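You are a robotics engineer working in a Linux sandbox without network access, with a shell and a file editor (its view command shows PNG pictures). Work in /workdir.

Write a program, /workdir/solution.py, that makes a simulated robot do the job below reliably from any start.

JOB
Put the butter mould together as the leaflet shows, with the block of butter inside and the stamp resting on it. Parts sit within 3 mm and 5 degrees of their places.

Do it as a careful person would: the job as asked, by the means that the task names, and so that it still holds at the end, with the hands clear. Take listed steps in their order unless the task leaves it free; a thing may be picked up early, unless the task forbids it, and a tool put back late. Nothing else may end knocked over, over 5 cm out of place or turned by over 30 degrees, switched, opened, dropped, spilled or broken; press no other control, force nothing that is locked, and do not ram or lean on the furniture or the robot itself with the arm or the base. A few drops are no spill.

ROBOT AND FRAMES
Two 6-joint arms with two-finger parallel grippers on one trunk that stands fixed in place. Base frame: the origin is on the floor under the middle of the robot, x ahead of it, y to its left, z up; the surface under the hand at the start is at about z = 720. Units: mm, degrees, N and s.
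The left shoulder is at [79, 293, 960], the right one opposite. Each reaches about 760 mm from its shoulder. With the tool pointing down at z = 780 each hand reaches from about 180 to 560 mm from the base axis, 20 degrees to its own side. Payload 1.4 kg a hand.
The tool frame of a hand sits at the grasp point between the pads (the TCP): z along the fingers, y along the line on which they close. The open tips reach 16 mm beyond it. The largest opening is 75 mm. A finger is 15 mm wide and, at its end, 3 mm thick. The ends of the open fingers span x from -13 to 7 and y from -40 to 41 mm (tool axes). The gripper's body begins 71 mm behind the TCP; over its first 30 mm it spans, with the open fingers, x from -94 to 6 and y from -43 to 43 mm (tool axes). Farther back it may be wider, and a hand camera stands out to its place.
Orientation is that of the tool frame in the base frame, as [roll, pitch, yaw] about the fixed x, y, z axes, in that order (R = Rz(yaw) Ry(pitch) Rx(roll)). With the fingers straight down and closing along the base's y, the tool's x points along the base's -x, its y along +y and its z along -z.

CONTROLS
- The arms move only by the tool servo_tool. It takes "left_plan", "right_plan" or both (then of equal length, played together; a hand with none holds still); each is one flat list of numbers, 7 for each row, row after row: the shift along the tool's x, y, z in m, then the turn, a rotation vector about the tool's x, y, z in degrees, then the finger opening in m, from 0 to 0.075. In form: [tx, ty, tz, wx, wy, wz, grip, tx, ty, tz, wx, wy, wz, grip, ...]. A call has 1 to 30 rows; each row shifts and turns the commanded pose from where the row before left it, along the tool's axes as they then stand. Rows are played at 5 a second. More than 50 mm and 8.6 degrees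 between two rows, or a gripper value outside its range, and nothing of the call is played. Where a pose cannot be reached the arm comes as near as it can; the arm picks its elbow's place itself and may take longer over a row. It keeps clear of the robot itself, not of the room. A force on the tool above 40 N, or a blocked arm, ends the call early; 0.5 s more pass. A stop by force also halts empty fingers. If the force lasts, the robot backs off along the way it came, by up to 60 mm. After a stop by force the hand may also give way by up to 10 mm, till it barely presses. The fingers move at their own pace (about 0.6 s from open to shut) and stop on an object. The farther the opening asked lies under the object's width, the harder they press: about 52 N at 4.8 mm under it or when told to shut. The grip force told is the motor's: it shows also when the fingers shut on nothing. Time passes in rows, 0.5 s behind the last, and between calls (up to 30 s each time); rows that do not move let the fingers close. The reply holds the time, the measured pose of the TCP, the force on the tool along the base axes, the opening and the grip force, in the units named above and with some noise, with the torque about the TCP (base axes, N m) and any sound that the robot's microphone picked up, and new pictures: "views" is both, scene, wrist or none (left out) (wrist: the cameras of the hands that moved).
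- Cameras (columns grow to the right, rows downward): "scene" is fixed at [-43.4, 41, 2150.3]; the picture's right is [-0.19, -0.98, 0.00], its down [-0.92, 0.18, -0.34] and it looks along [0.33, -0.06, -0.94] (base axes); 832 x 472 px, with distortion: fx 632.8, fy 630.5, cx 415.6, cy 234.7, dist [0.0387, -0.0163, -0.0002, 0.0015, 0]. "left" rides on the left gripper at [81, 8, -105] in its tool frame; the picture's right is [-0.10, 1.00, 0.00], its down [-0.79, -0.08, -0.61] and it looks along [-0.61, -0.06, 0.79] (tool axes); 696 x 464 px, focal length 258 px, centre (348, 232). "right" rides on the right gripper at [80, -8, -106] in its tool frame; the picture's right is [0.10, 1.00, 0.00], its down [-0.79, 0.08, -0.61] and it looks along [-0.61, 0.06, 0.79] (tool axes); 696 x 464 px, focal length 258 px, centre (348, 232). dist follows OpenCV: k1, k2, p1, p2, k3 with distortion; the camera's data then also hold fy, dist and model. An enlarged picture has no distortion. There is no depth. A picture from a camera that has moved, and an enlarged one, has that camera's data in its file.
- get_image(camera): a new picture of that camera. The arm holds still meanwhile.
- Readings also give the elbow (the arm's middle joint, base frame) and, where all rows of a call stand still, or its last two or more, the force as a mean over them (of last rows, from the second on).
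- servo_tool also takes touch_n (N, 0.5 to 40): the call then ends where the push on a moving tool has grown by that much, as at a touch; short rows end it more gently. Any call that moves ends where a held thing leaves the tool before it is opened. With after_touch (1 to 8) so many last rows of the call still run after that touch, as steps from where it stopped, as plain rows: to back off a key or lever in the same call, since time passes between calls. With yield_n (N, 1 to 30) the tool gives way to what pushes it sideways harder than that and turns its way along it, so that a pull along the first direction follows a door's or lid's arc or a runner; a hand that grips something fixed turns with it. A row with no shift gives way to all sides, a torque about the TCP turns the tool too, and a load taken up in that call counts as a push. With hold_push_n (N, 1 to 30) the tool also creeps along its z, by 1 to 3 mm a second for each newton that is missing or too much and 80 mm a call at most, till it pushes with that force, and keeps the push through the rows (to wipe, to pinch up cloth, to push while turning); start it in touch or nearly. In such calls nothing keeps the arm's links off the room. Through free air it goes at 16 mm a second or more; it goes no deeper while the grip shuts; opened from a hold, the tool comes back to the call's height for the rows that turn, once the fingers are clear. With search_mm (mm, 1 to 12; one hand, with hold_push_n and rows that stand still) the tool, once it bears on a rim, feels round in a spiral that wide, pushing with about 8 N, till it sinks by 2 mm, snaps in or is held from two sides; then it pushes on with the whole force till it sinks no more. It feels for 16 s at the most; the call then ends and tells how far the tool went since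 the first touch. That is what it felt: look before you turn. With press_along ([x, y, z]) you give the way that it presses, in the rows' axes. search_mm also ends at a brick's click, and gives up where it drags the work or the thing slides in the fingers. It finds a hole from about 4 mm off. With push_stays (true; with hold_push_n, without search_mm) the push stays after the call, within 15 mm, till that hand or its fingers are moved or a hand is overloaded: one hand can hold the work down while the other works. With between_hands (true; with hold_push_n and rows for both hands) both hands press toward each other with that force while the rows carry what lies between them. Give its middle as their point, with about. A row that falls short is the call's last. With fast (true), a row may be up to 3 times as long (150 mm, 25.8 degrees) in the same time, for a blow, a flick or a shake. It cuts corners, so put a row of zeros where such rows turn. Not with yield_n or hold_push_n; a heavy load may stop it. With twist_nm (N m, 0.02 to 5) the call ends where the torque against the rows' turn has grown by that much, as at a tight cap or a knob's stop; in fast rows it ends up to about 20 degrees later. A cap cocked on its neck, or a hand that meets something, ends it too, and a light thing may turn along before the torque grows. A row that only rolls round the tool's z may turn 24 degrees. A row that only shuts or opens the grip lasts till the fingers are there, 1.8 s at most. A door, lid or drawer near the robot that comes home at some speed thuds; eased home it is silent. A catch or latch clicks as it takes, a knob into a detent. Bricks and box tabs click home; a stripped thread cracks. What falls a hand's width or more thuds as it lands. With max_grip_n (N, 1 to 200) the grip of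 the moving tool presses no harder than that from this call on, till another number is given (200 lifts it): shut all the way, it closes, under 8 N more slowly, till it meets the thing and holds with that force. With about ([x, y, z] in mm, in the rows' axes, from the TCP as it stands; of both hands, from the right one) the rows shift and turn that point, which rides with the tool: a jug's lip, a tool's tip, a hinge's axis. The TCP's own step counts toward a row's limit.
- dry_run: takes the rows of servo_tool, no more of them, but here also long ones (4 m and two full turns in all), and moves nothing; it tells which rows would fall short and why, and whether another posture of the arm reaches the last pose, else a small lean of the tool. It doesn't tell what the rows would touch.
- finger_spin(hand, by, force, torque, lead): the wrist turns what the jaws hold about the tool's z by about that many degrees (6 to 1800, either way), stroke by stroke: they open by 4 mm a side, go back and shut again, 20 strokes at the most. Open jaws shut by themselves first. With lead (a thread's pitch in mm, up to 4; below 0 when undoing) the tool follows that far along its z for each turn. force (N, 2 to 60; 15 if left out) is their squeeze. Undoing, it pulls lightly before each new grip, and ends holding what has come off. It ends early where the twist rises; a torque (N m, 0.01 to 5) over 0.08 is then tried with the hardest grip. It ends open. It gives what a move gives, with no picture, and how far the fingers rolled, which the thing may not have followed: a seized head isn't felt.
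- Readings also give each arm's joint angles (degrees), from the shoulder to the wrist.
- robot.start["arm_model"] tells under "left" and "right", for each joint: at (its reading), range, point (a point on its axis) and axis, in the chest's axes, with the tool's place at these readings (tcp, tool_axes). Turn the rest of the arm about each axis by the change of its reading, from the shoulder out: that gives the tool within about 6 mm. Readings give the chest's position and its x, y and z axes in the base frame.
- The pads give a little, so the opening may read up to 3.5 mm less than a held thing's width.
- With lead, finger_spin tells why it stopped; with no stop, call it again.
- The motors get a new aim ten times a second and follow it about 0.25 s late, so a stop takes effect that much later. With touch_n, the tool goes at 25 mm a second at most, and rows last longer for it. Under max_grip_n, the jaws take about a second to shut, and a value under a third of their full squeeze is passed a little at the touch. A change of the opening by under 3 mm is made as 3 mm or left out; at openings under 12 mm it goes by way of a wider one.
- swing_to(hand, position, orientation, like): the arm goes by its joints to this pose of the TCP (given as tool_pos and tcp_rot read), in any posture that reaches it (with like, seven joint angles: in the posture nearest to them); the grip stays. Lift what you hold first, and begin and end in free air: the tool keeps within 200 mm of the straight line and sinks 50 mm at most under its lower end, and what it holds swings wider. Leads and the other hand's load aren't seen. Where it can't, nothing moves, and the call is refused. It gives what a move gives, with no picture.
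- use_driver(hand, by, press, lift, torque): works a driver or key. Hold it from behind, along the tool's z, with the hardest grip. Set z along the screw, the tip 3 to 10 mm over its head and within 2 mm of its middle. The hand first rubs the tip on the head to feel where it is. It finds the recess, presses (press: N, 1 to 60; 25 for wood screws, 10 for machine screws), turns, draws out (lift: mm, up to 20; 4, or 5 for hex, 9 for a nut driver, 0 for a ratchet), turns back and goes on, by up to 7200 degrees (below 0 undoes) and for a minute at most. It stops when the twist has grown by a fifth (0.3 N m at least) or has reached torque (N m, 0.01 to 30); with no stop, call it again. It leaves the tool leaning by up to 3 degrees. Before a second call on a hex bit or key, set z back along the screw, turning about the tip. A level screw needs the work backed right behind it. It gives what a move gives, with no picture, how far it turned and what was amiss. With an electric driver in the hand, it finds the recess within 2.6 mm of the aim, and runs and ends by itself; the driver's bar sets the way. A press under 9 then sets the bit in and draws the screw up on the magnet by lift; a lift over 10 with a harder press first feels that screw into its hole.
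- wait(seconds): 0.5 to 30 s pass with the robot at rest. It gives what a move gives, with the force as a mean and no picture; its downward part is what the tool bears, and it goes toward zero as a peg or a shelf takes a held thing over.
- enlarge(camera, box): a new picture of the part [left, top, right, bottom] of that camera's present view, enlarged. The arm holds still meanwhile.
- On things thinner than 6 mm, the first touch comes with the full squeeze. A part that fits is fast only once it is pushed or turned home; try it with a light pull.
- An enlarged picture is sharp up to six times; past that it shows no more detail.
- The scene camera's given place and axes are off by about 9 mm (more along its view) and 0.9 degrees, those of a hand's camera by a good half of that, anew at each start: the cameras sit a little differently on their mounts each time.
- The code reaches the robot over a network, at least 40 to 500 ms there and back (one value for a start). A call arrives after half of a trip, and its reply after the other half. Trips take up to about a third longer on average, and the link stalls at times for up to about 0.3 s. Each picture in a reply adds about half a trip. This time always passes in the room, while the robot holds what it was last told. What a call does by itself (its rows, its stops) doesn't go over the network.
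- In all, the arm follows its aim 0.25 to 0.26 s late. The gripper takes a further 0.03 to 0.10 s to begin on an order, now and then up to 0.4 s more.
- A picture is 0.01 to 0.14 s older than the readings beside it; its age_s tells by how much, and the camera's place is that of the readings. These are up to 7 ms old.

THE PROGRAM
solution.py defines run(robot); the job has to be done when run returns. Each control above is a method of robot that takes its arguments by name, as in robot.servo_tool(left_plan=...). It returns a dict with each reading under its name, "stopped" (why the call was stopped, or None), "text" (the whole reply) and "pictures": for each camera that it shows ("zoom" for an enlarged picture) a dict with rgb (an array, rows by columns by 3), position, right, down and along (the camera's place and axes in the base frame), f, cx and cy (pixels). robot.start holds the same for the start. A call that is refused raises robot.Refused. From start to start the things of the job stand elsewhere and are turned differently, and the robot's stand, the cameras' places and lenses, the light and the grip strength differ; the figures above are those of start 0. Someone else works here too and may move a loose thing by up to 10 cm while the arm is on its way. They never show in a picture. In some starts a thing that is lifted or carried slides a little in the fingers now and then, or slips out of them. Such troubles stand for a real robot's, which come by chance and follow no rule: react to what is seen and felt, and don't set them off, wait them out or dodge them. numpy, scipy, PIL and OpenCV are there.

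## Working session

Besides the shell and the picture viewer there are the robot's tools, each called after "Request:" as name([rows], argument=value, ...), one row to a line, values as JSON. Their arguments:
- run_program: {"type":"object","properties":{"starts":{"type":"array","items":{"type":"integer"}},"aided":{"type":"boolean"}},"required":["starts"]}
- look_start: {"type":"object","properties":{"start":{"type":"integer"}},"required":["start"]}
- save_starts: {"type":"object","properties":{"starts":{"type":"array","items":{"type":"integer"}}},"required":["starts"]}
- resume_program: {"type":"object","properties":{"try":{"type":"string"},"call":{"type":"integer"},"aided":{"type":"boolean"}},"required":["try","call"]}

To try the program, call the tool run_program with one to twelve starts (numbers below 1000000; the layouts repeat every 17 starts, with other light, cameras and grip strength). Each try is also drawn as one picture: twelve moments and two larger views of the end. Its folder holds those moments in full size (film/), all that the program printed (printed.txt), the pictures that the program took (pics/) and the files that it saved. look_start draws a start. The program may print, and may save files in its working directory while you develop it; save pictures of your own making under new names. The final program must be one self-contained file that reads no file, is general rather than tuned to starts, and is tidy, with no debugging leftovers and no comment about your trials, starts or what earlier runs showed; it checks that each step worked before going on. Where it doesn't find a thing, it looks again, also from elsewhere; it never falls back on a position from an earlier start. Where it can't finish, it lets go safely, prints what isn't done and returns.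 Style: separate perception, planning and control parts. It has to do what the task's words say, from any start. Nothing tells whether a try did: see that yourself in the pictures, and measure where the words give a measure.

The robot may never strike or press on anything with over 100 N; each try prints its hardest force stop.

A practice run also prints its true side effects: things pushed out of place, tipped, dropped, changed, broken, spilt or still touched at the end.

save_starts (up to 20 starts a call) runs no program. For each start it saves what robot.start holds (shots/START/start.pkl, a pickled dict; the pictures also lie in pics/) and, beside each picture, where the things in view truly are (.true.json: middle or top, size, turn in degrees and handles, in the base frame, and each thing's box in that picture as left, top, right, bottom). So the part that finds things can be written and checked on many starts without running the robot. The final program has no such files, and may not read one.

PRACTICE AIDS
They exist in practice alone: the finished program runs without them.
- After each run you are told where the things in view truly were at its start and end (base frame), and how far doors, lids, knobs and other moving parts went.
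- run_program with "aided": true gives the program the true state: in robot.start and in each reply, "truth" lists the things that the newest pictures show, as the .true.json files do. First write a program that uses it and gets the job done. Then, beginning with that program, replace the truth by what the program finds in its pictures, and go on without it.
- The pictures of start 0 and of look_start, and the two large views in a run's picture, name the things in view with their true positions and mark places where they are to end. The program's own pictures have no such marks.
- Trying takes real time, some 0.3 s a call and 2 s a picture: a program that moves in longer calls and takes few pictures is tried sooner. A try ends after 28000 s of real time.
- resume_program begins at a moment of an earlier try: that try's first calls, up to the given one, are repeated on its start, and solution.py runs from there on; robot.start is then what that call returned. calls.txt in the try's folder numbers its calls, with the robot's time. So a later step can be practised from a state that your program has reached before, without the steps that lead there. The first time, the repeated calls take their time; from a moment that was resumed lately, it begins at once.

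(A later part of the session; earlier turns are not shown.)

```bash
cd /workdir; cat src/62_plan.py
```

```text
# The ways in which one hand can hold a thing: the tool's pose on it before and after the fingers shut.
Holds = collections.namedtuple("Holds", "taken held width cost")
# A thing's move by one hand to a seat (in the base's frame) or else to a place; unless held, it is shoved. The place is
# on the table, or in the air if the other hand's carry is the sequel.
Carry = collections.namedtuple("Carry", "cost thing side taken held width seat place sequel", defaults=[None] * 8)
NO_WAY = Carry(np.inf)
# A held part's pose, one of its points, and the force with which that is to push; pose and force in the base's frame.
Step = collections.namedtuple("Step", "place point force")


def cost_of(carry):
    return carry.cost


def cheapest(carries):
    return min(carries, key=cost_of, default=NO_WAY)


def dearer(carry, extra):
    return carry._replace(cost=carry.cost + extra)


def penalty(margin, least, ample):
    """Nothing for an ample margin, 4 for the least that will do, and no way below it."""
    return np.where(margin < least, np.inf, 4 * (np.maximum(ample - margin, 0) / (ample - least)) ** 2)


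def reach_cost(linkage, tools, rise):
    """How near its limits an arm is at some poses, and `rise` mm above them."""
    return penalty(np.minimum(*(linkage.margin(linkage.inverse(shift(z=z) @ tools)) for z in (0, rise))), 4, 24)


def is_steep(tools):
    return tools[..., 2, 2] < -0.45


def slide_path(start, end):
    return np.array([between(start, end, fraction) for fraction in np.linspace(0, 1, 7)[1:]])


def hover(tool, share=1.0):
    """The pose from which a hand comes down to a grasp, or one that is a share of the way there."""
    return shift(z=30 * share) @ tool @ shift(z=-45 * share)


def set_downs(kind):
    """The poses in which a part can be let go on the table."""
    return [*kind.rests] + [grounded(kind.shape, turn("x", angle)) for angle in (kind.sway, -kind.sway) if angle]


def pushed_places(part, frame, travel):
    """Where a part gets to as the origin of a frame on its side is pushed along x. It swings round that point."""
    x, y, _ = apply(inverse(frame) @ part.pose, part.shape.middle)
    ease = math.hypot(x, y) / (x * x + y * y + (np.ptp(part.shape.corners, axis=0) ** 2).sum() / 15)
    swing = 2 * np.arctan(math.tan(math.atan2(y, x) / 2) * np.exp(ease * travel)) - math.atan2(y, x)
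    return frame @ shift(travel) @ turn("z", np.degrees(swing)) @ inverse(frame) @ part.pose


def release_opening(width):
    return np.minimum(width + 9, FULL_OPENING)


@functools.cache
def seat_costs(kind, index):
    """How cramped the hand is in the mould with each grasp: an array for each pose of one seat."""
    fit = kind.fit
    earlier = [(seat[0], step.shape.solid) for step in STEPS[:STEPS.index(kind)] for seat in step.fit.seats]
    others = [(seat[0], kind.shape.solid) for seat in fit.seats if seat is not fit.seats[index]]
    mould = [(np.eye(4), BASE.shape.solid)] + earlier + others
    return [penalty(clearance(hand_balls(shift(z=fit.drop) @ seat @ kind.grasps.tools[:, 0],
                                         release_opening(kind.grasps.width)), mould), 0.5, 5) for seat in fit.seats[index]]


def entry_steps(fit, seat, signs):
    """The steps by which a part goes into a seat with the given corner first."""
    outward, steps = np.r_[signs, 1], []
    corner = outward * np.r_[fit.corner, 0]
    for place, (pitch, roll, yaw), push in fit.entry:
        lean = turn("z", yaw) @ turn("y", signs[0] * pitch) @ turn("x", -signs[1] * roll)
        steps.append(Step(seat @ shift(*corner + outward * place) @ lean @ shift(*-corner),
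                          corner * (pitch > 0), seat[:3, :3] @ (outward * push)))
    return steps


def lowering_steps(fit, seat, height, last, stuck):
    """The steps that take a part from a height over its seat towards the last height; one that is stuck is rocked."""
    goal = max(height - (4 if stuck else fit.stride), last)
    press = fit.press * (1.5 if stuck else 1 if goal == last else 0.3)
    rows = [(min(height + 10, fit.rim - 4), turn("z", angle), 0) for angle in (3.5, -3.5) if stuck]
    rows += [(goal, turn(axis, angle), press) for axis in "xy" for angle in (2, -2) if stuck] + [(goal, np.eye(4), press)]
    return [Step(shift(z=z) @ seat @ rock, np.zeros(3), (0, 0, -force)) for z, rock, force in rows]


class Planner:
    """Chooses what to carry next, how to hold it and where to put it. It moves nothing."""

    LIFT = 26.0                 # how far a thing is lifted straight up
    DETOUR = 9.0                # the cost of an extra carry
    RAKE = 12.0                 # how far the fingers are open to shove a part
    HANDY = shift(400)          # the middle of where the hands work best
    MEETING = (400, 0, 910)     # about where they pass a part from one to the other
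    HOPELESS = 30.0             # the cost put on a part that has no way into the mould yet

    def __init__(self, world):
        self.world, self.failed, self.homes = world, [], {}

    def _obstacles(self, without):
        return [TABLE_SOLID, TRUNK_SOLID] + self.world.solids(without)

    # Holding

    def discourage(self, carry):
        """Makes grasps like one that has failed less likely to be chosen again."""
        self.failed.append(carry)

    @staticmethod
    def _room_cost(tools, openings, solids):
        """How cramped an open hand is at some poses, and over them."""
        costs = penalty(clearance(hand_balls(tools, openings), solids, 6.0), 1, 6)
        free = np.isfinite(costs)
        costs[free] += penalty(clearance(hand_balls(hover(tools[free]), openings[free]), solids, 24.0), 10, 24)
        return costs

    def _takes(self, thing, mover=None, place=None, without=()):
        """The holds of each hand on a thing: where it lies, or with `mover` (itself or its rack) put at a place."""
        grasps, moving = thing.kind.grasps, [mover] + self.world.borne_by(mover) if mover else []
        change = place @ inverse(mover.pose) if mover else np.eye(4)
        solids = self._obstacles(moving + list(without)) + [(change @ one.pose, one.shape.solid) for one in moving]
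        choices = grasps.tools[:, :1] if mover is thing else grasps.tools
        tools = change @ thing.pose @ choices
        reach = {side: reach_cost(hand.linkage, tools, self.LIFT) for side, hand in self.world.hands.items()}
        costs = np.add.outer(grasps.cost, ROLL_COSTS[:tools.shape[1]])
        usable = np.nonzero(np.isfinite(np.minimum(*reach.values())))
        costs[usable] += self._room_cost(tools[usable], np.minimum(grasps.width[usable[0]] + thing.kind.play, FULL_OPENING), solids)
        takes = {}
        for side in reach:
            total = costs + reach[side]
            for carry in self.failed:
                if carry.thing is thing and carry.side == side:
                    total += 2 * np.exp(-3 * ((choices - carry.taken)[..., :3, :3] ** 2).sum(axis=(2, 3)))
            takes[side] = Holds(choices[np.arange(len(total)), total.argmin(axis=1)], choices[:, 0], grasps.width, total.min(axis=1))
        return takes

    def lift(self, part):
        """How far a part has to rise to be clear of whatever it lies in."""
        rises = self.LIFT + np.arange(0, 70, 5)
        balls = placed_balls(shift(z=rises) @ part.pose, part.shape.balls)
        above = clearance(balls, self._obstacles([part]), 6.0)
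        return rises[above.argmax()]

    @staticmethod
    def _present_hold(thing):
        hand, tool = thing.parent, inverse(thing.link.value)[None]
        return {hand.name: Holds(tool, tool, np.array([hand.width]), np.zeros(1))}

    def _deliver(self, thing, takes, place, rise, cramped, obstacles, room):
        """The best of some holds for bringing a thing down to a pose from `rise` mm above it."""
        carries = []
        for side, holds in takes.items():
            usable = np.flatnonzero(np.isfinite(holds.cost + cramped) & is_steep(place @ holds.held))
            costs = (holds.cost + cramped)[usable]
            costs = costs + reach_cost(self.world.hands[side].linkage, place @ holds.held[usable], rise)
            order = np.argsort(costs)[:min(12, np.isfinite(costs).sum())]
            balls = hand_balls(place @ holds.held[usable[order]], release_opening(holds.width[usable[order]]))
            costs = costs[order] + penalty(clearance(balls, obstacles, room[1]), *room)
            carries += [Carry(cost, thing, side, holds.taken[i], holds.held[i], holds.width[i])
                        for cost, i in zip(costs, usable[order])]
        return cheapest(carries)

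    # Into the mould

    def _to_mould(self, part, takes, seats, base_place):
        fit = part.kind.fit
        obstacles = self._obstacles([part] + self.world.family(self.world.base))
        return cheapest(self._deliver(part, takes, base_place @ shift(z=fit.drop) @ seat, fit.rim + 6 - fit.drop,
                                      cramped, obstacles, (6.0, 22.0))._replace(seat=seat)
                        for index in seats for seat, cramped in zip(fit.seats[index], seat_costs(part.kind, index)))

    def _straight_in(self, parts):
        """The best first carry of some like parts into the mould, with a thought for the one that then remains."""
        seats, base, options = self.world.open_seats(parts[0].kind), self.world.base.pose, []
        for first in parts:
            takes = self._takes(first)
            later = [(part, self._takes(part, without=[first])) for part in parts if part is not first]
            for seat in seats:
                carry = self._to_mould(first, takes, [seat], base)
                rest = sum(min(self._to_mould(*pair, set(seats) - {seat}, base).cost, self.HOPELESS) for pair in later)
                options.append((carry.cost + 0.9 * rest, carry))
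        return min(options, key=lambda option: option[0])[1]

    def entries(self, part, seat):
        """The ways into a seat for a part as it is held: pairs of a cost and the steps; the best first."""
        hand, fit, grip, ways = part.parent, part.kind.fit, inverse(part.link.value), []
        for signs in itertools.product((1, -1), repeat=2):
            steps = entry_steps(fit, seat, signs)
            tools = self.world.base.pose @ np.array([step.place for step in steps] + [shift(z=fit.drop) @ seat]) @ grip
            room = clearance(hand_balls(tools, hand.width), self._obstacles([part])).min()
            margin = hand.linkage.margin(hand.linkage.inverse(tools)).min()
            lever = np.linalg.norm((steps[0].point - grip[:3, 3])[:2])
            ways.append((penalty(margin, -3, 20) + penalty(room, -3, 4) + lever / 60, steps))
        return sorted((way for way in ways if np.isfinite(way[0])), key=lambda way: way[0])

    def release_height(self, part, seat):
        """How far above its seat a held part has to be let go, for the fingers to have room to open."""
        heights = part.kind.fit.drop * np.linspace(0.8, 1.4, 25)
        tools = self.world.base.pose @ shift(z=heights) @ seat @ inverse(part.link.value)
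        return heights[clearance(hand_balls(tools, release_opening(part.parent.width)), self._obstacles([part]), 2.5).argmax()]

    # From hand to hand

    def _meeting_cost(self, carry):
        """How cramped two arms are, among things and with each other, as a part passes from one to the other."""
        part, sequel, obstacles = carry.thing, carry.sequel, self._obstacles([carry.thing])
        giver, taker = (self.world.hands[one.side].linkage for one in (carry, sequel))
        giving, taking, opening = carry.place @ carry.held, carry.place @ sequel.taken, sequel.width + part.kind.play
        apart = clearance(arm_balls(taker, taker.inverse(np.array([taking, hover(taking)])), opening),
                          arm_solids(giver, giver.inverse(giving), FULL_OPENING))
        offered = np.vstack([hand_balls(giving, FULL_OPENING), placed_balls(carry.place, part.shape.balls)])
        return (penalty(apart.min(), 30, 55) + penalty(clearance(offered, obstacles), 25, 50)
                + self._room_cost(taking[None], opening[None], obstacles + [(carry.place, part.shape.solid)])[0])

    def _hand_overs(self, part, side, holds, count=40000):
        """Carries by one hand to poses in the air, from where the other takes a part on into the mould."""
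        world, seats, grasps = self.world, self.world.open_seats(part.kind), part.kind.grasps
        seconds = Holds(grasps.tools[:, 0], grasps.tools[:, 0], grasps.width, grasps.cost)
        sequels = [self._to_mould(part, {other(side): seconds._replace(cost=only_one)}, seats, world.base.pose)
                   for only_one in np.where(np.eye(len(grasps.cost)), grasps.cost, np.inf)]
        places = pose(Rotation.random(count, world.rng).as_matrix(), world.rng.normal(self.MEETING, (50, 80, 30), (count, 3)))
        costs, picks = np.zeros(count), []
        for name, each in ((side, holds), (other(side), seconds._replace(cost=np.array(list(map(cost_of, sequels)))))):
            picks.append(world.rng.choice(np.argsort(each.cost)[:np.clip(np.isfinite(each.cost).sum(), 1, 60)], count))
            costs += each.cost[picks[-1]] + reach_cost(world.hands[name].linkage, places @ each.held[picks[-1]], self.LIFT)
        for best in np.argsort(costs)[:min(300, np.isfinite(costs).sum())]:
            first, second = picks[0][best], picks[1][best]
            carry = Carry(costs[best], part, side, holds.taken[first], holds.held[first], holds.width[first],
                          place=places[best], sequel=sequels[second])
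            yield dearer(carry, self._meeting_cost(carry))

    def _hand_over(self, part, takes):
        """The best carry from hand to hand. Only a side board is long enough; on its end it would stand less safely."""
        if part.kind is not SIDE_BOARD:
            return NO_WAY
        return dearer(cheapest(carry for pair in takes.items() for carry in self._hand_overs(part, *pair)), -self.DETOUR / 2)

    # Onto the table

    def _on_table(self, thing, places, share=0.8):
        """Which of some places keep a share of a thing, about its middle, on the known part of the table."""
        edges = ConvexHull(self.world.ground[:, :2]).equations
        core = share * thing.shape.corners + (1 - share) * thing.shape.middle
        return (apply(places, core)[..., :2] @ edges[:, :2].T + edges[:, 2]).max(axis=(1, 2)) < 0

    def _free_places(self, thing, places):
        """Those of some places where a thing, with what stands in it, has room on the table."""
        members = [(np.eye(4), thing.shape)] + [(one.link.value, one.shape) for one in self.world.borne_by(thing)]
        balls = np.vstack([placed_balls(place, shape.balls) for place, shape in members])
        solids, places = self.world.solids([thing] + self.world.borne_by(thing)), places[self._on_table(thing, places)]
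        if thing.kind.fit:
            return places[clearance(placed_balls(places, balls), solids, 25.0) > 20][:500]
        least = min(8, clearance(placed_balls(thing.pose, balls), solids) - 2)
        places = places[clearance(placed_balls(places, balls), solids, 15.0) > least + 4][:400]
        paths = (slide_path(thing.pose, place) for place in places)
        return [path[-1] for path in paths if clearance(placed_balls(path, balls), solids, 10.0).min() > least]

    def _places_round(self, place, spread, count=1500):
        x, y, yaw = self.world.rng.normal(size=(3, count)) * np.c_[list(spread)]
        return shift(place[0, 3] + x, place[1, 3] + y, TABLE) @ turn("z", heading(place) + yaw)

    def _resting_places(self, rests):
        places = self._places_round(self.HANDY, (110, 200, 180), 6000)
        return places @ np.array(rests)[self.world.rng.integers(-len(rests), len(rests), len(places)).clip(0)]

    def _to_table(self, thing, takes, place):
        obstacles = self._obstacles([thing] + self.world.borne_by(thing))
        carry = self._deliver(thing, takes, place, self.LIFT, 0.0, obstacles, (1.0, 8.0))
        effort = offset(place, thing.pose) @ ((1 / 300, 0) if thing.kind.fit else (1 / 50, 1 / 30))
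        return dearer(carry._replace(place=place), effort)

    def _slide(self, thing, outlook, home=None):
        """The best slide of a thing along the table, given the cost of what would follow from each place."""
        places = self._places_round(thing.pose, (65, 65, 25)) if home is None else self._places_round(home, (12, 12, 5), 80)
        takes, best = self._takes(thing), NO_WAY
        for carry in sorted((self._to_table(thing, takes, place) for place in self._free_places(thing, places)), key=cost_of):
            if carry.cost < best.cost:
                best = cheapest([best, dearer(carry, outlook(carry.place))])
        return best

    def _outlooks(self, part, places):
        """What a part's way into the mould would cost from each of some places, by way of the others if need be."""
        seats, takes = self.world.open_seats(part.kind), [self._takes(part, part, place) for place in places]
        costs = np.array([self._to_mould(part, each, seats, self.world.base.pose).cost for each in takes])
        taking = np.array([[holds.cost for holds in each.values()] for each in takes])
        leaving = np.where(is_steep(places[:, None, None] @ part.kind.grasps.tools[:, 0]), taking, np.inf)
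        for _ in range(3):
            in_hand = self.DETOUR + (leaving + costs[:, None, None]).min(axis=0)
            costs = np.minimum(costs, (taking + in_hand).min(axis=(1, 2)))
        return np.minimum(costs, 3 * self.HOPELESS)

    def _regrasp(self, part, takes, rests):
        """A carry to a place on the table from which a part can be taken anew."""
        places = self._free_places(part, self._resting_places(rests))
        if not len(places) or not any(np.isfinite(holds.cost).any() for holds in takes.values()):
            return NO_WAY
        return cheapest(dearer(self._to_table(part, takes, place), outlook)
                        for place, outlook in zip(places, self._outlooks(part, places)))

    # Shoving

    def _pokes(self, part, hand, count=100000):
        """Random poses of a hand just off a part's sides: frames on the part with x along the push, the poses, their costs."""
        rng, (points, normals) = self.world.rng, part.shape.surface(count, self.world.rng)
        inward = -normals @ part.pose[:3, :3].T
        points, inward = (each[np.abs(inward[:, 2]) < 0.7][:count // 5] for each in (apply(part.pose, points), inward))
        slant, back, lean, sway, twist = rng.uniform((-30, 10, -30, -25, -120), (30, 30, 70, 25, 120), (len(points), 5)).T
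        frames = shift(*points.T) @ turn("z", bearing(inward) + slant)
        tools = (turn("z", bearing(points - hand.linkage.root)) @ turn("x", sway) @ turn("y", -lean) @ turn("z", twist)
                 @ DOWN @ shift(*-TIP))
        tools[:, :3, 3] += (frames @ shift(-back))[:, :3, 3]
        balls = hand_balls(tools, self.RAKE)[:, :len(FINGER_BALLS)]
        tools[:, 2, 3] += points[:, 2] - 6 - (balls[..., 2] - balls[..., 3]).min(axis=1)
        costs = reach_cost(hand.linkage, tools, self.LIFT) + (lean / 45) ** 2
        near = np.flatnonzero(np.isfinite(costs))[:5000]
        costs = costs[near] + self._room_cost(tools[near], np.full(len(near), self.RAKE), self._obstacles([]))
        return frames[near], tools[near], costs

    def _shoves(self, part, hand, count=1200):
        """Pushes of random length by one hand: the carries, and where the part would come to rest. A rack may go along."""
        racks = [one for one in self.world.known() if one.root.kind in RACKS and one is not part]
        fixed, yielding = self.world.solids([part] + racks) + [TRUNK_SOLID], [one.solid for one in racks]
        pokes = [poke for poke in zip(*self._pokes(part, hand)) if np.isfinite(poke[2])]
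        for frame, tool, cost in (8 * pokes)[:count]:
            travel = np.linspace(0, self.world.rng.uniform(45, 170), 8)
            moves, places = frame @ shift(travel) @ inverse(frame), pushed_places(part, frame, np.maximum(travel - 15, 0))
            swing, rest = offset(places[-1], places[0])[1], lying_pose(part.kind, places[-1])
            if swing > 50 or not self._on_table(part, rest[None], 0.3)[0]:
                continue
            gaps, rack_gaps = (clearance(placed_balls(places, part.shape.balls), solids, 2.0) for solids in (fixed, yielding))
            cost += (penalty(clearance(hand_balls(moves @ tool, self.RAKE), fixed + yielding, 8.0).min(), 1, 8)
                     + reach_cost(hand.linkage, moves[-1] @ tool, self.LIFT) + 2 * penalty(gaps.min() - gaps[0], -7, 0)
                     + travel[-1] * (1 + 3 * np.mean(np.minimum.accumulate(rack_gaps) < rack_gaps[0] - 4)) / 100
                     + swing / 40 + self._awkwardness(part, rest))
            yield Carry(cost, part, hand.name, inverse(part.pose) @ tool, width=self.RAKE, place=moves[-1] @ part.pose), rest

    def _shove(self, part):
        """A push with the fingertips that brings a part which no hand can take to where one can."""
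        options = [option for hand in self.world.hands.values() for option in self._shoves(part, hand)]
        return cheapest(dearer(carry, min(self.DETOUR, *(holds.cost.min() / 2 for holds in self._takes(part, part, rest).values())))
                        for carry, rest in sorted(options, key=lambda option: option[0].cost)[:200])

    def _awkwardness(self, part, place):
        """How hemmed in and how far off a part would lie at a place."""
        room = clearance(placed_balls(place, part.shape.balls), self.world.solids([part]), 20.0)
        return (20 - max(room, -4)) / 5 + np.linalg.norm(apply(place, part.shape.middle)[:2] - self.HANDY[:2, 3]) / 25

    # What comes next

    def _base_slide(self):
        """A slide of the empty base to where the hands can work on it much better, if there is one."""
        base, parts = self.world.base, [part for kind in STEPS for part in self.world.all(kind)]
        takes = {part: {side: holds._replace(cost=np.minimum(holds.cost, self.DETOUR + 4 + part.kind.grasps.cost))
                        for side, holds in self._takes(part).items()} for part in parts}

        def outlook(place):
            return sum(min(self.HOPELESS, *(self._to_mould(part, takes[part], [seat], place).cost for part in self.world.all(kind)))
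                       for kind in STEPS for seat in range(len(kind.fit.seats)))

        as_it_is = outlook(base.pose)
        slide = self._slide(base, outlook) if as_it_is > 2 * self.DETOUR else NO_WAY
        return slide if slide.cost + self.DETOUR < as_it_is else None

    def _after_sliding(self, part, place):
        """What a part's carry into the mould would cost with its rack at a place."""
        seats = self.world.open_seats(part.kind)
        return self._to_mould(part, self._takes(part, part.root, place), seats, self.world.base.pose).cost

    def _towards_mould(self, parts):
        """A carry into the mould; where that is hard, a slide of the part's rack, a change of hold or a shove."""
        direct, detours = self._straight_in(parts), []
        if direct.cost < self.DETOUR + 2:
            return direct
        for part in parts:
            takes = self._takes(part)
            detours += [self._regrasp(part, takes, set_downs(part.kind)), self._hand_over(part, takes)]
            if part.root.kind in RACKS:
                detours.append(self._slide(part.root, functools.partial(self._after_sliding, part)))
        detour = cheapest(detours)
        if not np.isfinite(min(direct.cost, detour.cost)):
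            detour = cheapest(map(self._shove, parts))
        if direct.cost <= detour.cost + self.DETOUR / 2:
            return direct
        for thing in self.world.known_near(detour.thing) if detour.held is None else [detour.thing]:
            if thing.kind in RACKS:
                self.homes.setdefault(thing, thing.pose)
        return detour

    def _homeward(self):
        """A slide that puts a rack back where it stood, if one is off its place."""
        for rack, home in self.homes.items():
            if (offset(rack.pose, home) > (30, 18)).any():
                return self._slide(rack, lambda place: offset(place, home) @ (1 / 3, 1 / 2), home)
        return None

    def next_carry(self):
        """The next carry towards the finished job; None when nothing is left to do."""
        parts = self.world.loose_parts()
        if not parts:
            return self._homeward()
        slide = None if self.world.borne_by(self.world.base) else self._base_slide()
        return slide or self._towards_mould([part for part in parts if part.kind is parts[0].kind])

    def onward(self, part, may_seat):
        """Where to take a part that is still in a hand: to a seat if it may and can go there, else to the table."""
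        seats = [seat for index in self.world.open_seats(part.kind) for seat in part.kind.fit.seats[index]]
        ways = [Carry(cost, part, part.parent.name, seat=seat) for seat in seats for cost, _ in self.entries(part, seat)]
        if ways and may_seat:
            return cheapest(ways)
        hold = self._present_hold(part)
        askew = self._regrasp(part, hold, [grounded(part.shape, DOWN @ part.link.value)])
        return cheapest([self._regrasp(part, hold, set_downs(part.kind)), dearer(askew, 4 * self.HOPELESS),
                         self._hand_over(part, hold) if may_seat else NO_WAY])
```

```bash
cd /workdir; cat dev/ed.py; cat dev/harness.py; cat dev/drops.py; cat dev/brief.sh; cat dev/resume.sh
```

```text
def sub(f,a,b,n=1):
    f=f if '/' in f else __import__('glob').glob('/workdir/src/%s*'%f)[0]
    s=open(f).read(); assert s.count(a)>=1,(f,a); assert n==0 or s.count(a)==1,('many',f,a); open(f,'w').write(s.replace(a,b))
def cut(f,a,b,new):
    """replace from a up to (not including) b"""
    f=f if '/' in f else __import__('glob').glob('/workdir/src/%s*'%f)[0]
    s=open(f).read(); i=s.index(a); j=s.index(b,i) if b else len(s); open(f,'w').write(s[:i]+new+s[j:])
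import pickle,time,os,traceback
np.set_printoptions(precision=1,suppress=True,linewidth=200)
LOG=open('log.txt','w',buffering=1); COUNT=[0]; CALLS=[0]; STATE={'t':0,'truth':{}}
def log(*a): print('[%d %.0fs]'%(CALLS[0],STATE['t']),*a,file=LOG)
NAMES={'base':'butter mould base','side board':'grooved side board','end board':'dark end board','hoop':'mould hoop','butter':'block of cold butter','stamp':'butter stamp','slab':'butter slab','long rack':'long board rack','short rack':'short board rack'}
SHORT={'base':'B','side board':'S','end board':'E','hoop':'H','butter':'Bu','stamp':'St','slab':'Sl','long rack':'LR','short rack':'SR','leaflet':'Lf'}
class Spy:
    def __init__(s,r): s._r=r; s.start=r.start; s.Refused=r.Refused
    def __getattr__(s,n):
        f=getattr(s._r,n)
        def g(**k):
            if CALLS[0]>=globals().get('MAXCALLS',700): raise Enough()
            CALLS[0]+=1; out=f(**k); STATE['t']=out.get('time_s',STATE['t'])
            if out.get('truth'): new={t['name'] for t in out['truth']}; STATE['truth']=list(out['truth'])+[t for t in STATE['truth'] if t['name'] not in new]
            if out.get('stopped') or any('out of reach' in x for x in out): log('STOP',n,out.get('stopped'),[(x,out[x]) for x in out if 'reach' in x])
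            snd=[(x,out[x]) for x in out if 'sound' in x or 'heard' in x or 'micro' in x]
            if snd: log('SOUND',snd)
            return out
        return g
def truth_error(w,th):
    T=[t for t in STATE['truth'] if t['name']==NAMES.get(th.name)]; B=[t for t in STATE['truth'] if t['name']==NAMES['base']]
    if not T: return ''
    mid=lambda x:apply(x.pose,(x.shape.corners.min(0)+x.shape.corners.max(0))/2)
    c=mid(th); t=min(T,key=lambda t:np.linalg.norm(c-t['centre'])); e=c-t['centre']
    if B and th is not w.base and not w.base.lost and np.linalg.norm(c-mid(w.base))<170: return '<%.0f,%.0f,%.0f>'%tuple(e-(mid(w.base)-B[0]['centre']))
    return '(%.0f,%.0f,%.0f)'%tuple(e)
def overlay(world,view,bodies,text):
    im=np.clip(view.image,0,255).astype(np.uint8)[...,::-1].copy(); bodies=[b for b in bodies if not b.root.lost]
    if bodies:
        for u in EdgeSamples(world.belief,view,bodies,world.occluders(view.camera)).pixel: cv2.circle(im,tuple(np.int32(u*16)),12,(255,255,0),-1,cv2.LINE_AA,4)
    cv2.rectangle(im,(0,0),(8*len(text),18),(0,0,0),-1); cv2.putText(im,text,(4,14),0,0.45,(255,255,255),1)
    cv2.imwrite('ov_%03d.jpg'%COUNT[0],im,[cv2.IMWRITE_JPEG_QUALITY,80])
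def wrap(cls,name,before=None,after=None):
    f=getattr(cls,name)
    def g(self,*a,**k):
        if before: before(self,*a,**k)
        try: r=f(self,*a,**k)
        except Mishap as e:
            if not getattr(e,'logged',0): e.logged=1; log('MISHAP',e,'in',name)
            raise
        if after: after(self,r,*a,**k)
        return r
    setattr(cls,name,g)
import io,zlib,base64
def known_objects():
    table={}
    for n,v in list(globals().items()):
        if isinstance(v,type) and v.__module__==World.__module__ or n in('Carry','Holds'): table['c:'+n]=v
        if isinstance(v,Kind):
            table['k:'+v.name]=v; table['s:'+v.name]=v.shape
            if v.fit:
                for i,seat in enumerate(v.fit.seats):
                    for j,p in enumerate(seat): table['p:%s:%d:%d'%(v.name,i,j)]=p
    return table
def dumps(obj,keep=None):
    ids={id(v):k for k,v in known_objects().items()}
    class P(pickle.Pickler):
        def persistent_id(s,o):
            if isinstance(o,Spy): return 'robot'
            if isinstance(o,np.ndarray) and o.ndim==3 and o.size>200000:
                return ('img',cv2.imencode('.png',np.clip(o+.5,0,255).astype(np.uint8))[1].tobytes()) if any(o is k for k in (keep if isinstance(keep,list) else [keep])) else 'none'
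            return ids.get(id(o))
    b=io.BytesIO(); P(b,4).dump(obj); return zlib.compress(b.getvalue(),1)
def loads(data,robot=None):
    table=dict(known_objects(),robot=robot,none=None)
    class U(pickle.Unpickler):
        def persistent_load(s,k): return cv2.imdecode(np.frombuffer(k[1],np.uint8),1).astype(np.float32) if isinstance(k,tuple) else table[k]
    return U(io.BytesIO(zlib.decompress(data))).load()
DUMPS=[0]
def before_fit(self,view,bodies): STATE['before']=self.belief.save()
def after_fit(self,sup,view,bodies):
    if globals().get('DUMPALL') or DUMPS[0]<30 and any(v is not None and v<0.68 and (b.seat is None or v<0.5) for b,v in sup.items()):
        DUMPS[0]+=1; now=self.belief.save(); self.belief.restore(STATE['before'])
        open('fit_%03d.pkl'%(COUNT[0]+1),'wb').write(dumps((self,view,bodies,STATE['truth']),view.image)); self.belief.restore(now)
    COUNT[0]+=1; s=' '.join('%s=%s'%(SHORT[b.name],'-' if v is None else '%.2f'%v) for b,v in sup.items())
    overlay(self,view,bodies,f'{COUNT[0]} {view.camera} {s}')
    log('   look',COUNT[0],view.camera[0],s,' '.join(SHORT[b.name]+truth_error(self,b) for b in (bodies[:1]+bodies[1:][-1:]) if truth_error(self,b)))
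wrap(World,'fit',before=before_fit,after=after_fit)
wrap(World,'find',after=lambda s,r,th,*a:log(' find',th.name,r,th.pose[:3,3] if r else '','%.0f tilt %.0f'%(heading(th.pose),tilt(th.pose)) if r else '',truth_error(s,th) if r else ''))
def after_survey(self,pics):
    for p in pics: COUNT[0]+=1; overlay(self,p.view,self.known(),f'{COUNT[0]} survey {p.view.camera}')
    log(' survey',COUNT[0],'lost',[t.name for t in self.lost()])
wrap(World,'survey',after=after_survey)
wrap(World,'_check_grooves',before=lambda s,v,b:STATE.update(votes=b.groove_votes,ev=groove_evidence(v,b.pose,s.occluders(v.camera,[b]))),after=lambda s,r,v,b:b.seat is None and log('     grooves',v.camera[0],s.things.index(b),'%.1f %+.1f'%(STATE['votes'],STATE['ev'])))
wrap(World,'calibrate',after=lambda s,r,v:log('calibrate',v.camera,r))
def show(c):
    if c is None or c.thing is None: return str(c and 'NO WAY')
    return '%s %s cost %.1f %s %s'%(c.thing.name,c.side,c.cost,'' if c.taken is None else to_twist(c.taken@DOWN),'SEAT %s'%c.seat[:2,3] if c.seat is not None else '%s %s %s %s'%('SHOVE' if c.held is None else 'TABLE',c.place[:2,3],offset(c.place,c.thing.pose),'xyz'[np.abs(c.place[2,:3]).argmax()]))+(' THEN '+show(c.sequel) if c.sequel else '')
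wrap(Planner,'next_carry',after=lambda s,r:log('=== PLAN',show(r)))
wrap(Planner,'onward',after=lambda s,r,*a,**k:log('=== ONWARD',show(r)))
wrap(Skills,'take',after=lambda s,r,c:log(' taken, width',s.held_width,'N',s.arms[c.side].squeeze,'in hand',to_twist(c.held@c.thing.link.value)))
def rel(s,r,side,part,seat): log('  REL',to_twist(inverse(seat)@inverse(s.world.base.pose)@part.pose),'base',s.world.base.pose[:2,3],'%.1f'%heading(s.world.base.pose))
wrap(Skills,'_see_mould',after=rel)
for n in ('_land','_feel_along','let_go','_check_seated','rise','deliver','_centre'): wrap(Skills,n,before=lambda s,*a,n=n,**k:log(' >',n))
wrap(Skills,'_push_home',after=lambda s,r,*a:log(' > push_home',r))
wrap(Skills,'_check_seated',after=lambda s,r,p,*a:log(' SEATED',p.name))
wrap(Skills,'travel'); wrap(Job,'_advance',before=lambda s:open('state_%03d.pkl'%CALLS[0],'wb').write(dumps((s,CALLS[0],COUNT[0]))))
MOVES=[]
def before_follow(s,path,speed=30.0,free=True,**k): MOVES.append(dict(side=s.side,path=np.array(path),speed=speed,free=free,q0=s.joints.copy(),aim0=s.aim.copy(),droop=s.drag.state.T.ravel().copy(),dir0=s.direction.copy()))
def after_follow(s,r,*a,**k): MOVES[-1].update(call=CALLS[0],q=s.joints.copy(),aim=s.aim.copy(),dir=s.direction.copy(),done=r,force=s.reply[s.side+'_contact_force'],torque=s.reply[s.side+'_ft_torque'],width=s.width,by=[f.name for f in traceback.extract_stack() if f.name not in('g','_follow','after_follow')][-2:])
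wrap(Arm,'follow',before=before_follow,after=after_follow)
def before_find(self,thing,pictures,*a):
    STATE['trials']=[]
    if thing.handled and len(pictures)>1 and STATE.setdefault('finds',0)<14:
        STATE['finds']+=1; open('find_%03d.pkl'%CALLS[0],'wb').write(dumps((self,thing,[p.view for p in pictures],STATE['truth']),[p.view.image for p in pictures]))
wrap(World,'find',before=before_find,after=lambda s,r,th,*a:th.handled and log('     ratings',' '.join(STATE['trials'])))
wrap(World,'_try_place',after=lambda s,r,th,src,pl,fr,p:STATE['trials'].append('%s%s%.0f'%('T' if fr[3]==2 else '',src.view.camera[0],100*r)))
class Enough(BaseException): pass
_run=run
def run(robot):
    t=time.time()
    try:
        if 'RESUME' in globals():
            job,CALLS[0],COUNT[0]=loads(base64.b64decode(RESUME),Spy(robot)); job.mishaps.clear(); job.__dict__.setdefault('in_doubt',False); job.run()
        else: _run(Spy(robot))
    except Enough: print('ENOUGH')
    except Exception: log(traceback.format_exc()); print('CRASH',traceback.format_exc()[-600:])
    try:
        B=[t for t in STATE['truth'] if t['name']==NAMES['base']][0]; F=inverse(shift(*B['centre'][:2])@turn('z',B['yaw']))
        log('FINAL',*['%s%s%.0f'%(SHORT[k],apply(F,t['centre']),(t['yaw']-B['yaw']+90)%360-90) for k in ('side board','end board','hoop','butter','stamp') for t in STATE['truth'] if t['name']==NAMES[k]])
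    except Exception: pass
    pickle.dump(MOVES,open('moves.pkl','wb')); log('END real %.0f s cpu %.0f s'%(time.time()-t,time.process_time()))
# Practice only: opens the fingers during some carries, to exercise the recovery.
DROP={'rng':None,'done':set(),'arm':False}
def before_travel(s,side,goal):
    part=s.world.held()
    if DROP['rng'] is None: DROP['rng']=np.random.default_rng(int(abs(s.world.robot.start['pictures']['scene']['position'][0])*10)+globals().get('DROPSEED',0))
    if part is not None and part.kind.fit and part.parent.name==side and id(part) not in DROP['done']:
        DROP['done'].add(id(part))
        if DROP['rng'].random()<DROPS.get(part.name,0): DROP['arm']=True
wrap(Skills,'travel',before=before_travel)
_play=Arm._play
def play(s,aims,**k):
    if not DROP['arm'] or len(aims)<8: return _play(s,aims,**k)
    DROP['arm']=False; n=3+int((len(aims)-3)*DROP['rng'].random()**1.4); log('TEST DROP at row',n,'of',len(aims))
    if not _play(s,aims[:n]): return False
    s.opening=min(s.width+9,75); _play(s,(aims[n:n+2]+aims[-1:])[:2]); s.opening=0; _play(s,[s.aim]*8)
    return True
Arm._play=play
#!/bin/bash
# brief log: plans, mishaps, results
grep -E "===|MISHAP|SEATED|STOP|SOUND|taken|push_home False|survey|END|FINAL|TEST|Error" $1/log.txt | cut -c1-170
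#!/bin/bash
# dev/resume.sh runs/NNN/state_XXX.pkl [extra files]
f=$1; shift
echo "RESUME='$(base64 -w0 $f)'" > /tmp/resume_data.py
python3 /workdir/dev/build.py dev/harness.py /tmp/resume_data.py "$@"
```

```bash
cd /workdir; cat src/35_detect.py; cat src/00_head.py
```

```text
class ColourMaps:
    """How well each pixel of a view fits each material, from 0 to 1."""

    TO_FEATURES = np.array([[0.2, 0.25, 0.05], [1, -1, 0], [0, 0.8, -0.8]], np.float32).T
    ANY_COLOUR = 4e-4

    def __init__(self, view, solids):
        self.view = view
        gain = np.float32(TABLE_COLOUR / self._table_colour(solids))
        features = (view.image * gain) @ self.TO_FEATURES
        self.fits = np.array([self._likelihood(features, material, 255 * gain) for material in MATERIALS])
        rivals = [self.fits[1:].max(axis=0)] + [self.fits[0]] * (len(MATERIALS) - 1)
        maps = [fit / (fit + rival + self.ANY_COLOUR) for fit, rival in zip(self.fits, rivals)]
        self.plain = self.maps = np.pad(maps, ((0, 0), (1, 1), (1, 1)), constant_values=0.3)

    def _table_colour(self, solids):
        points = np.array(list(itertools.product(range(300, 650, 8), range(-450, 350, 8), [TABLE + 1])))
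        pixels = self.view.project(points)
        bare = self.view.shows(pixels) & ~hidden(points, self.view.pose[:3, 3], solids)
        return np.median(self.view.colours(pixels[bare][None])[0], axis=0) if bare.sum() > 50 else np.array(TABLE_COLOUR)

    def _likelihood(self, features, material, brightest):
        shades, nearest = np.minimum(np.float32(material.shades), brightest) @ self.TO_FEATURES, np.float32(np.inf)
        for light, dark in zip(shades, shades[1:]):
            offset, step = features - light, dark - light
            offset -= np.clip(offset @ step / (step @ step + 1), 0, 1)[..., None] * step
            nearest = np.minimum(nearest, np.einsum("...i,...i", offset, offset))
        return (1 + nearest / (8 * material.scatter ** 2)) ** -5 / material.scatter ** 2

    def discount(self, solids):
        """Lets the pixels that known solids cover count for less."""
        covered = np.zeros(self.plain.shape[1:], np.uint8)
        for frame, boxes in solids:
            for corners in apply(inverse(self.view.pose) @ frame, box_corners(boxes)):
                if corners[:, 2].min() > 20:
                    cv2.fillConvexPoly(covered, cv2.convexHull(np.int32(self.view.pixels(corners) + 1.5)), 1)
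        self.maps = self.plain * np.float32(1 - 0.5 * covered)
        self.maps[0, covered > 0] = 0.6

    def cells(self, places, points):
        pixels = self.view.pixels(apply(inverse(self.view.pose) @ places, points))
        return tuple(np.moveaxis(np.clip(pixels + 1.5, 0, self.view.size + 1).astype(np.int32), -1, 0)[::-1])


class Template:
    """Groups of points of one material each: in some things that stand together (kind, pose), and round them.

    Round them the table should show, and their own material should not.
    """

    def __init__(self, members, rng):
        def within(boxes, count):
            picks = np.array(boxes)[rng.integers(len(boxes), size=count)]
            return rng.uniform(picks[:, 0], picks[:, 1])

        groups, eyes = [], apply(turn("z", np.arange(0, 360, 45)), [(600, 0, 1000)])[:, 0]
        for kind, place in members:
            shape, others = kind.shape, [(frame, one.shape.solid) for one, frame in members if frame is not place]
            inset = (shape.points - 4 * (shape.face_a + shape.face_b))[shape.convex]
            points = rng.permutation(apply(place, np.vstack([rng.choice(inset, 135), within(shape.boxes, 75)])))
            points = points[np.mean([hidden(points, eye, others) for eye in eyes], axis=0) < 0.3]
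            if len(points) > 50:
                groups.append((kind.material, points[:70]))
            if kind.marks:
                groups.append((kind.marks[0], apply(place, within(kind.marks[1], 30))))
        corners = np.vstack([apply(place, kind.shape.corners) for kind, place in members])
        ground = within([(corners.min(axis=0) - 18, corners.max(axis=0) + 18)], 3000) * (1, 1, 0)
        gaps = np.min([box_distance(kind.shape.boxes, apply(inverse(place), ground)) for kind, place in members], axis=0)
        ring = ground[(gaps > 7) & (gaps < 16)]
        groups += [(TABLE_TOP, ring[:40]), (groups[0][0], ring[40:80])]
        self.points = np.vstack([points for _, points in groups])
        self.materials = np.array([MATERIALS.index(material) for material, points in groups for _ in points])
        self.groups = np.repeat(np.eye(len(groups)), [len(points) for _, points in groups], axis=0)
        self.weights = np.r_[np.full(len(groups) - 2, 0.65 / (len(groups) - 2)), 0.12, 0.23]
        self.inside, self.unwanted = ~self.groups[:, -2:].any(axis=1), self.groups[:, -1]

    def _score(self, values, picks):
        """The groups' mean fits, multiplied so that each of them has to be there."""
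        groups, values = self.groups[picks], np.abs(self.unwanted[picks] - values)
        return np.exp(np.log((values @ groups + 0.6) / (groups.sum(axis=0) + 1)) @ self.weights)

    def likely_places(self, colours, rng):
        """Where on the table the things may be: pairs of a score and a pose."""
        def scores(guesses, picks=slice(None)):
            places = shift(guesses[..., 0], guesses[..., 1], TABLE) @ turn("z", guesses[..., 2])
            return self._score(colours.maps[(self.materials[picks], *colours.cells(places, self.points[picks]))], picks)

        grid = np.stack(np.meshgrid(np.arange(100, 1000, 12.0), np.arange(-800, 700, 12.0), 0), axis=-1).reshape(-1, 3)
        grid[:, 2] = rng.uniform(0, 360, len(grid))
        grid = grid[np.argsort(-scores(grid, self.inside))[:1200], None] + np.outer(np.arange(0, 360, 15), (0, 0, 1))
        grid, seeds = grid.reshape(-1, 3), np.zeros((0, 3))
        for guess in grid[np.argsort(-scores(grid, slice(None, None, 2)))[:3000]]:
            if len(seeds) < 24 and (np.abs((guess - seeds + 180) % 360 - 180) > (30, 30, 25)).any(axis=1).all():
                seeds = np.vstack([seeds, guess])
        for step in (10, 8, 6, 4, 3, 2):
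            guesses = seeds[:, None] + step * np.vstack([np.zeros(3), rng.normal(size=(60, 3))])
            seeds = guesses[np.arange(len(seeds)), scores(guesses).argmax(axis=1)]
        return [(score, shift(x, y, TABLE) @ turn("z", yaw)) for score, (x, y, yaw) in zip(scores(seeds), seeds)]

    def match(self, colours, place, own, others):
        """The score at one place, from the points that no solid hides; None if most are out of sight."""
        view, points = colours.view, apply(place, self.points) + (0, 0, 1)
        seen = view.shows(view.project(points)) & ~hidden(points, view.pose[:3, 3], others)
        if seen[self.inside].mean() < 0.5:
            return None
        for frame, boxes in own:
            seen &= (box_distance(boxes, apply(inverse(frame), points)) < 2) | ~hidden(points, view.pose[:3, 3], [(frame, boxes)])
        return self._score(colours.plain[(self.materials[seen], *colours.cells(place, self.points[seen]))], seen)


class Silhouette:
    """How much of its own colour a part would cover in a picture, where no known thing accounts for that colour."""

    FAR = 4000.0

    def __init__(self, colours, layers):
        """The layers are what is known to be in the picture: pairs of some solids and their material."""
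        self.colours, view = colours, colours.view
        pixels = np.dstack(np.meshgrid(*(np.arange(0.5, size, 2) for size in view.size)))
        far = apply(view.pose, self.FAR * np.insert((pixels - view.centre) / view.focal, 2, 1, axis=2)).reshape(-1, 3)
        shares = np.reshape([free_sight(far, view.pose[:3, 3], solids) for solids, _ in layers], (-1, *pixels.shape[:2]))
        whole = np.ix_(np.arange(view.size[1]) // 2, np.arange(view.size[0]) // 2)
        expected = np.array([MATERIALS.index(material) for _, material in layers])[shares.argmin(axis=0)[whole]]
        rival = np.take_along_axis(colours.fits, expected[None], 0) + colours.fits[0] + colours.ANY_COLOUR
        table = cv2.erode(np.uint8(colours.plain[0] > 0.7), np.ones((5, 5)))
        if table.any():
            cv2.fillConvexPoly(table, cv2.convexHull(cv2.findNonZero(table)), 1)
        self.votes = np.minimum(np.pad((colours.fits - rival) / (colours.fits + rival), ((0, 0), (1, 1), (1, 1))), table)
        self.depth = np.pad(self.FAR * shares.min(axis=0)[whole], 1)

    def evidence(self, places, points, materials):
        """From 1 where the picture shows a point's material to -1 where it doesn't; 0 where the point is hidden."""
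        cells = self.colours.cells(places, points)
        depths = apply(inverse(self.colours.view.pose) @ places, points)[..., 2]
        return self.votes[(materials, *cells)] * (depths < self.depth[cells] + 4)

    def score(self, places, points, normals, materials):
        """The evidence of the surface that faces the camera, by its area in the picture."""
        eyes = (inverse(places) @ self.colours.view.pose)[..., :3, 3]
        areas = np.maximum(eyes / np.linalg.norm(eyes, axis=-1, keepdims=True) @ normals.T, 0)
        return 4 * (areas * self.evidence(places, points, materials)).mean(axis=-1)


def tumbled_places(kind, silhouettes, origin, reach, rng):
    """The poses of all sorts in which a part may lie, the likeliest first; each with the picture that shows it best.

    It has probably not got farther from `origin` than `reach` mm.
    """
    points, normals = kind.shape.surface(240, rng)
    materials = np.full(len(points), MATERIALS.index(kind.material))
    if kind.marks:
        materials[box_distance(kind.shape.boxes, points) > 0.5] = MATERIALS.index(kind.marks[0])
    points = points - kind.shape.middle

    def oddness(spots):
        return 3e-4 * spots[..., 2] + 0.1 * (np.linalg.norm((spots - origin)[..., :2], axis=-1) / reach) ** 4

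    def scores(places, count=None):
        surface = points[:count], normals[:count], materials[:count]
        return np.array([silhouette.score(places, *surface) for silhouette in silhouettes]) - oddness(places[..., :3, 3])

    spots = np.mgrid[150:900:8, -700:600:8, TABLE + 6:TABLE + 130:12].reshape(3, -1).T
    evidence = sum(one.evidence(np.eye(4), spots, MATERIALS.index(kind.material)) - oddness(spots) for one in silhouettes)
    spots = spots[np.argsort(-evidence)[(1500 * rng.random(16000) ** 2).astype(int)]]
    places = pose(Rotation.random(len(spots), rng).as_matrix(), spots) @ shift(*-rng.choice(points, len(spots)).T)
    places = places[np.argsort(-scores(places, 80).sum(axis=0))[:160]]
    for step in (12, 10, 8, 7, 6, 5, 4, 3, 2, 1.5):
        twists = step * np.vstack([np.zeros(6), rng.normal(size=(50, 6)) * rng.random((50, 1))])
        guesses = places[:, None] @ [from_twist(twist * (1, 1, 1, 2.5, 1.5, 1.5)) for twist in twists]
        totals = scores(guesses).sum(axis=0)
        best = np.argsort(-totals.max(axis=1))[:int(0.85 * len(places))]
        places = guesses[best, totals.argmax(axis=1)[best]]
    return [(silhouettes[best].colours, place @ shift(*-kind.shape.middle))
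            for best, place in zip(scores(places).argmax(axis=0), places)]


def distinct(candidates, shape):
    """Leaves out the pairs of a picture and a pose that are much like an earlier one."""
    kept = []
    for source, place in candidates:
        gaps = (np.linalg.norm(apply(place, shape.corners)[:, None] - apply(earlier, shape.corners), axis=2)
                for picture, earlier in kept if picture is source)
        if all(gap.min(axis=1).max() > 15 for gap in gaps):
            kept.append((source, place))
    return kept
import collections
import dataclasses
import functools
import itertools
import math

import cv2
import numpy as np
from scipy.spatial import ConvexHull
from scipy.spatial.transform import Rotation
```

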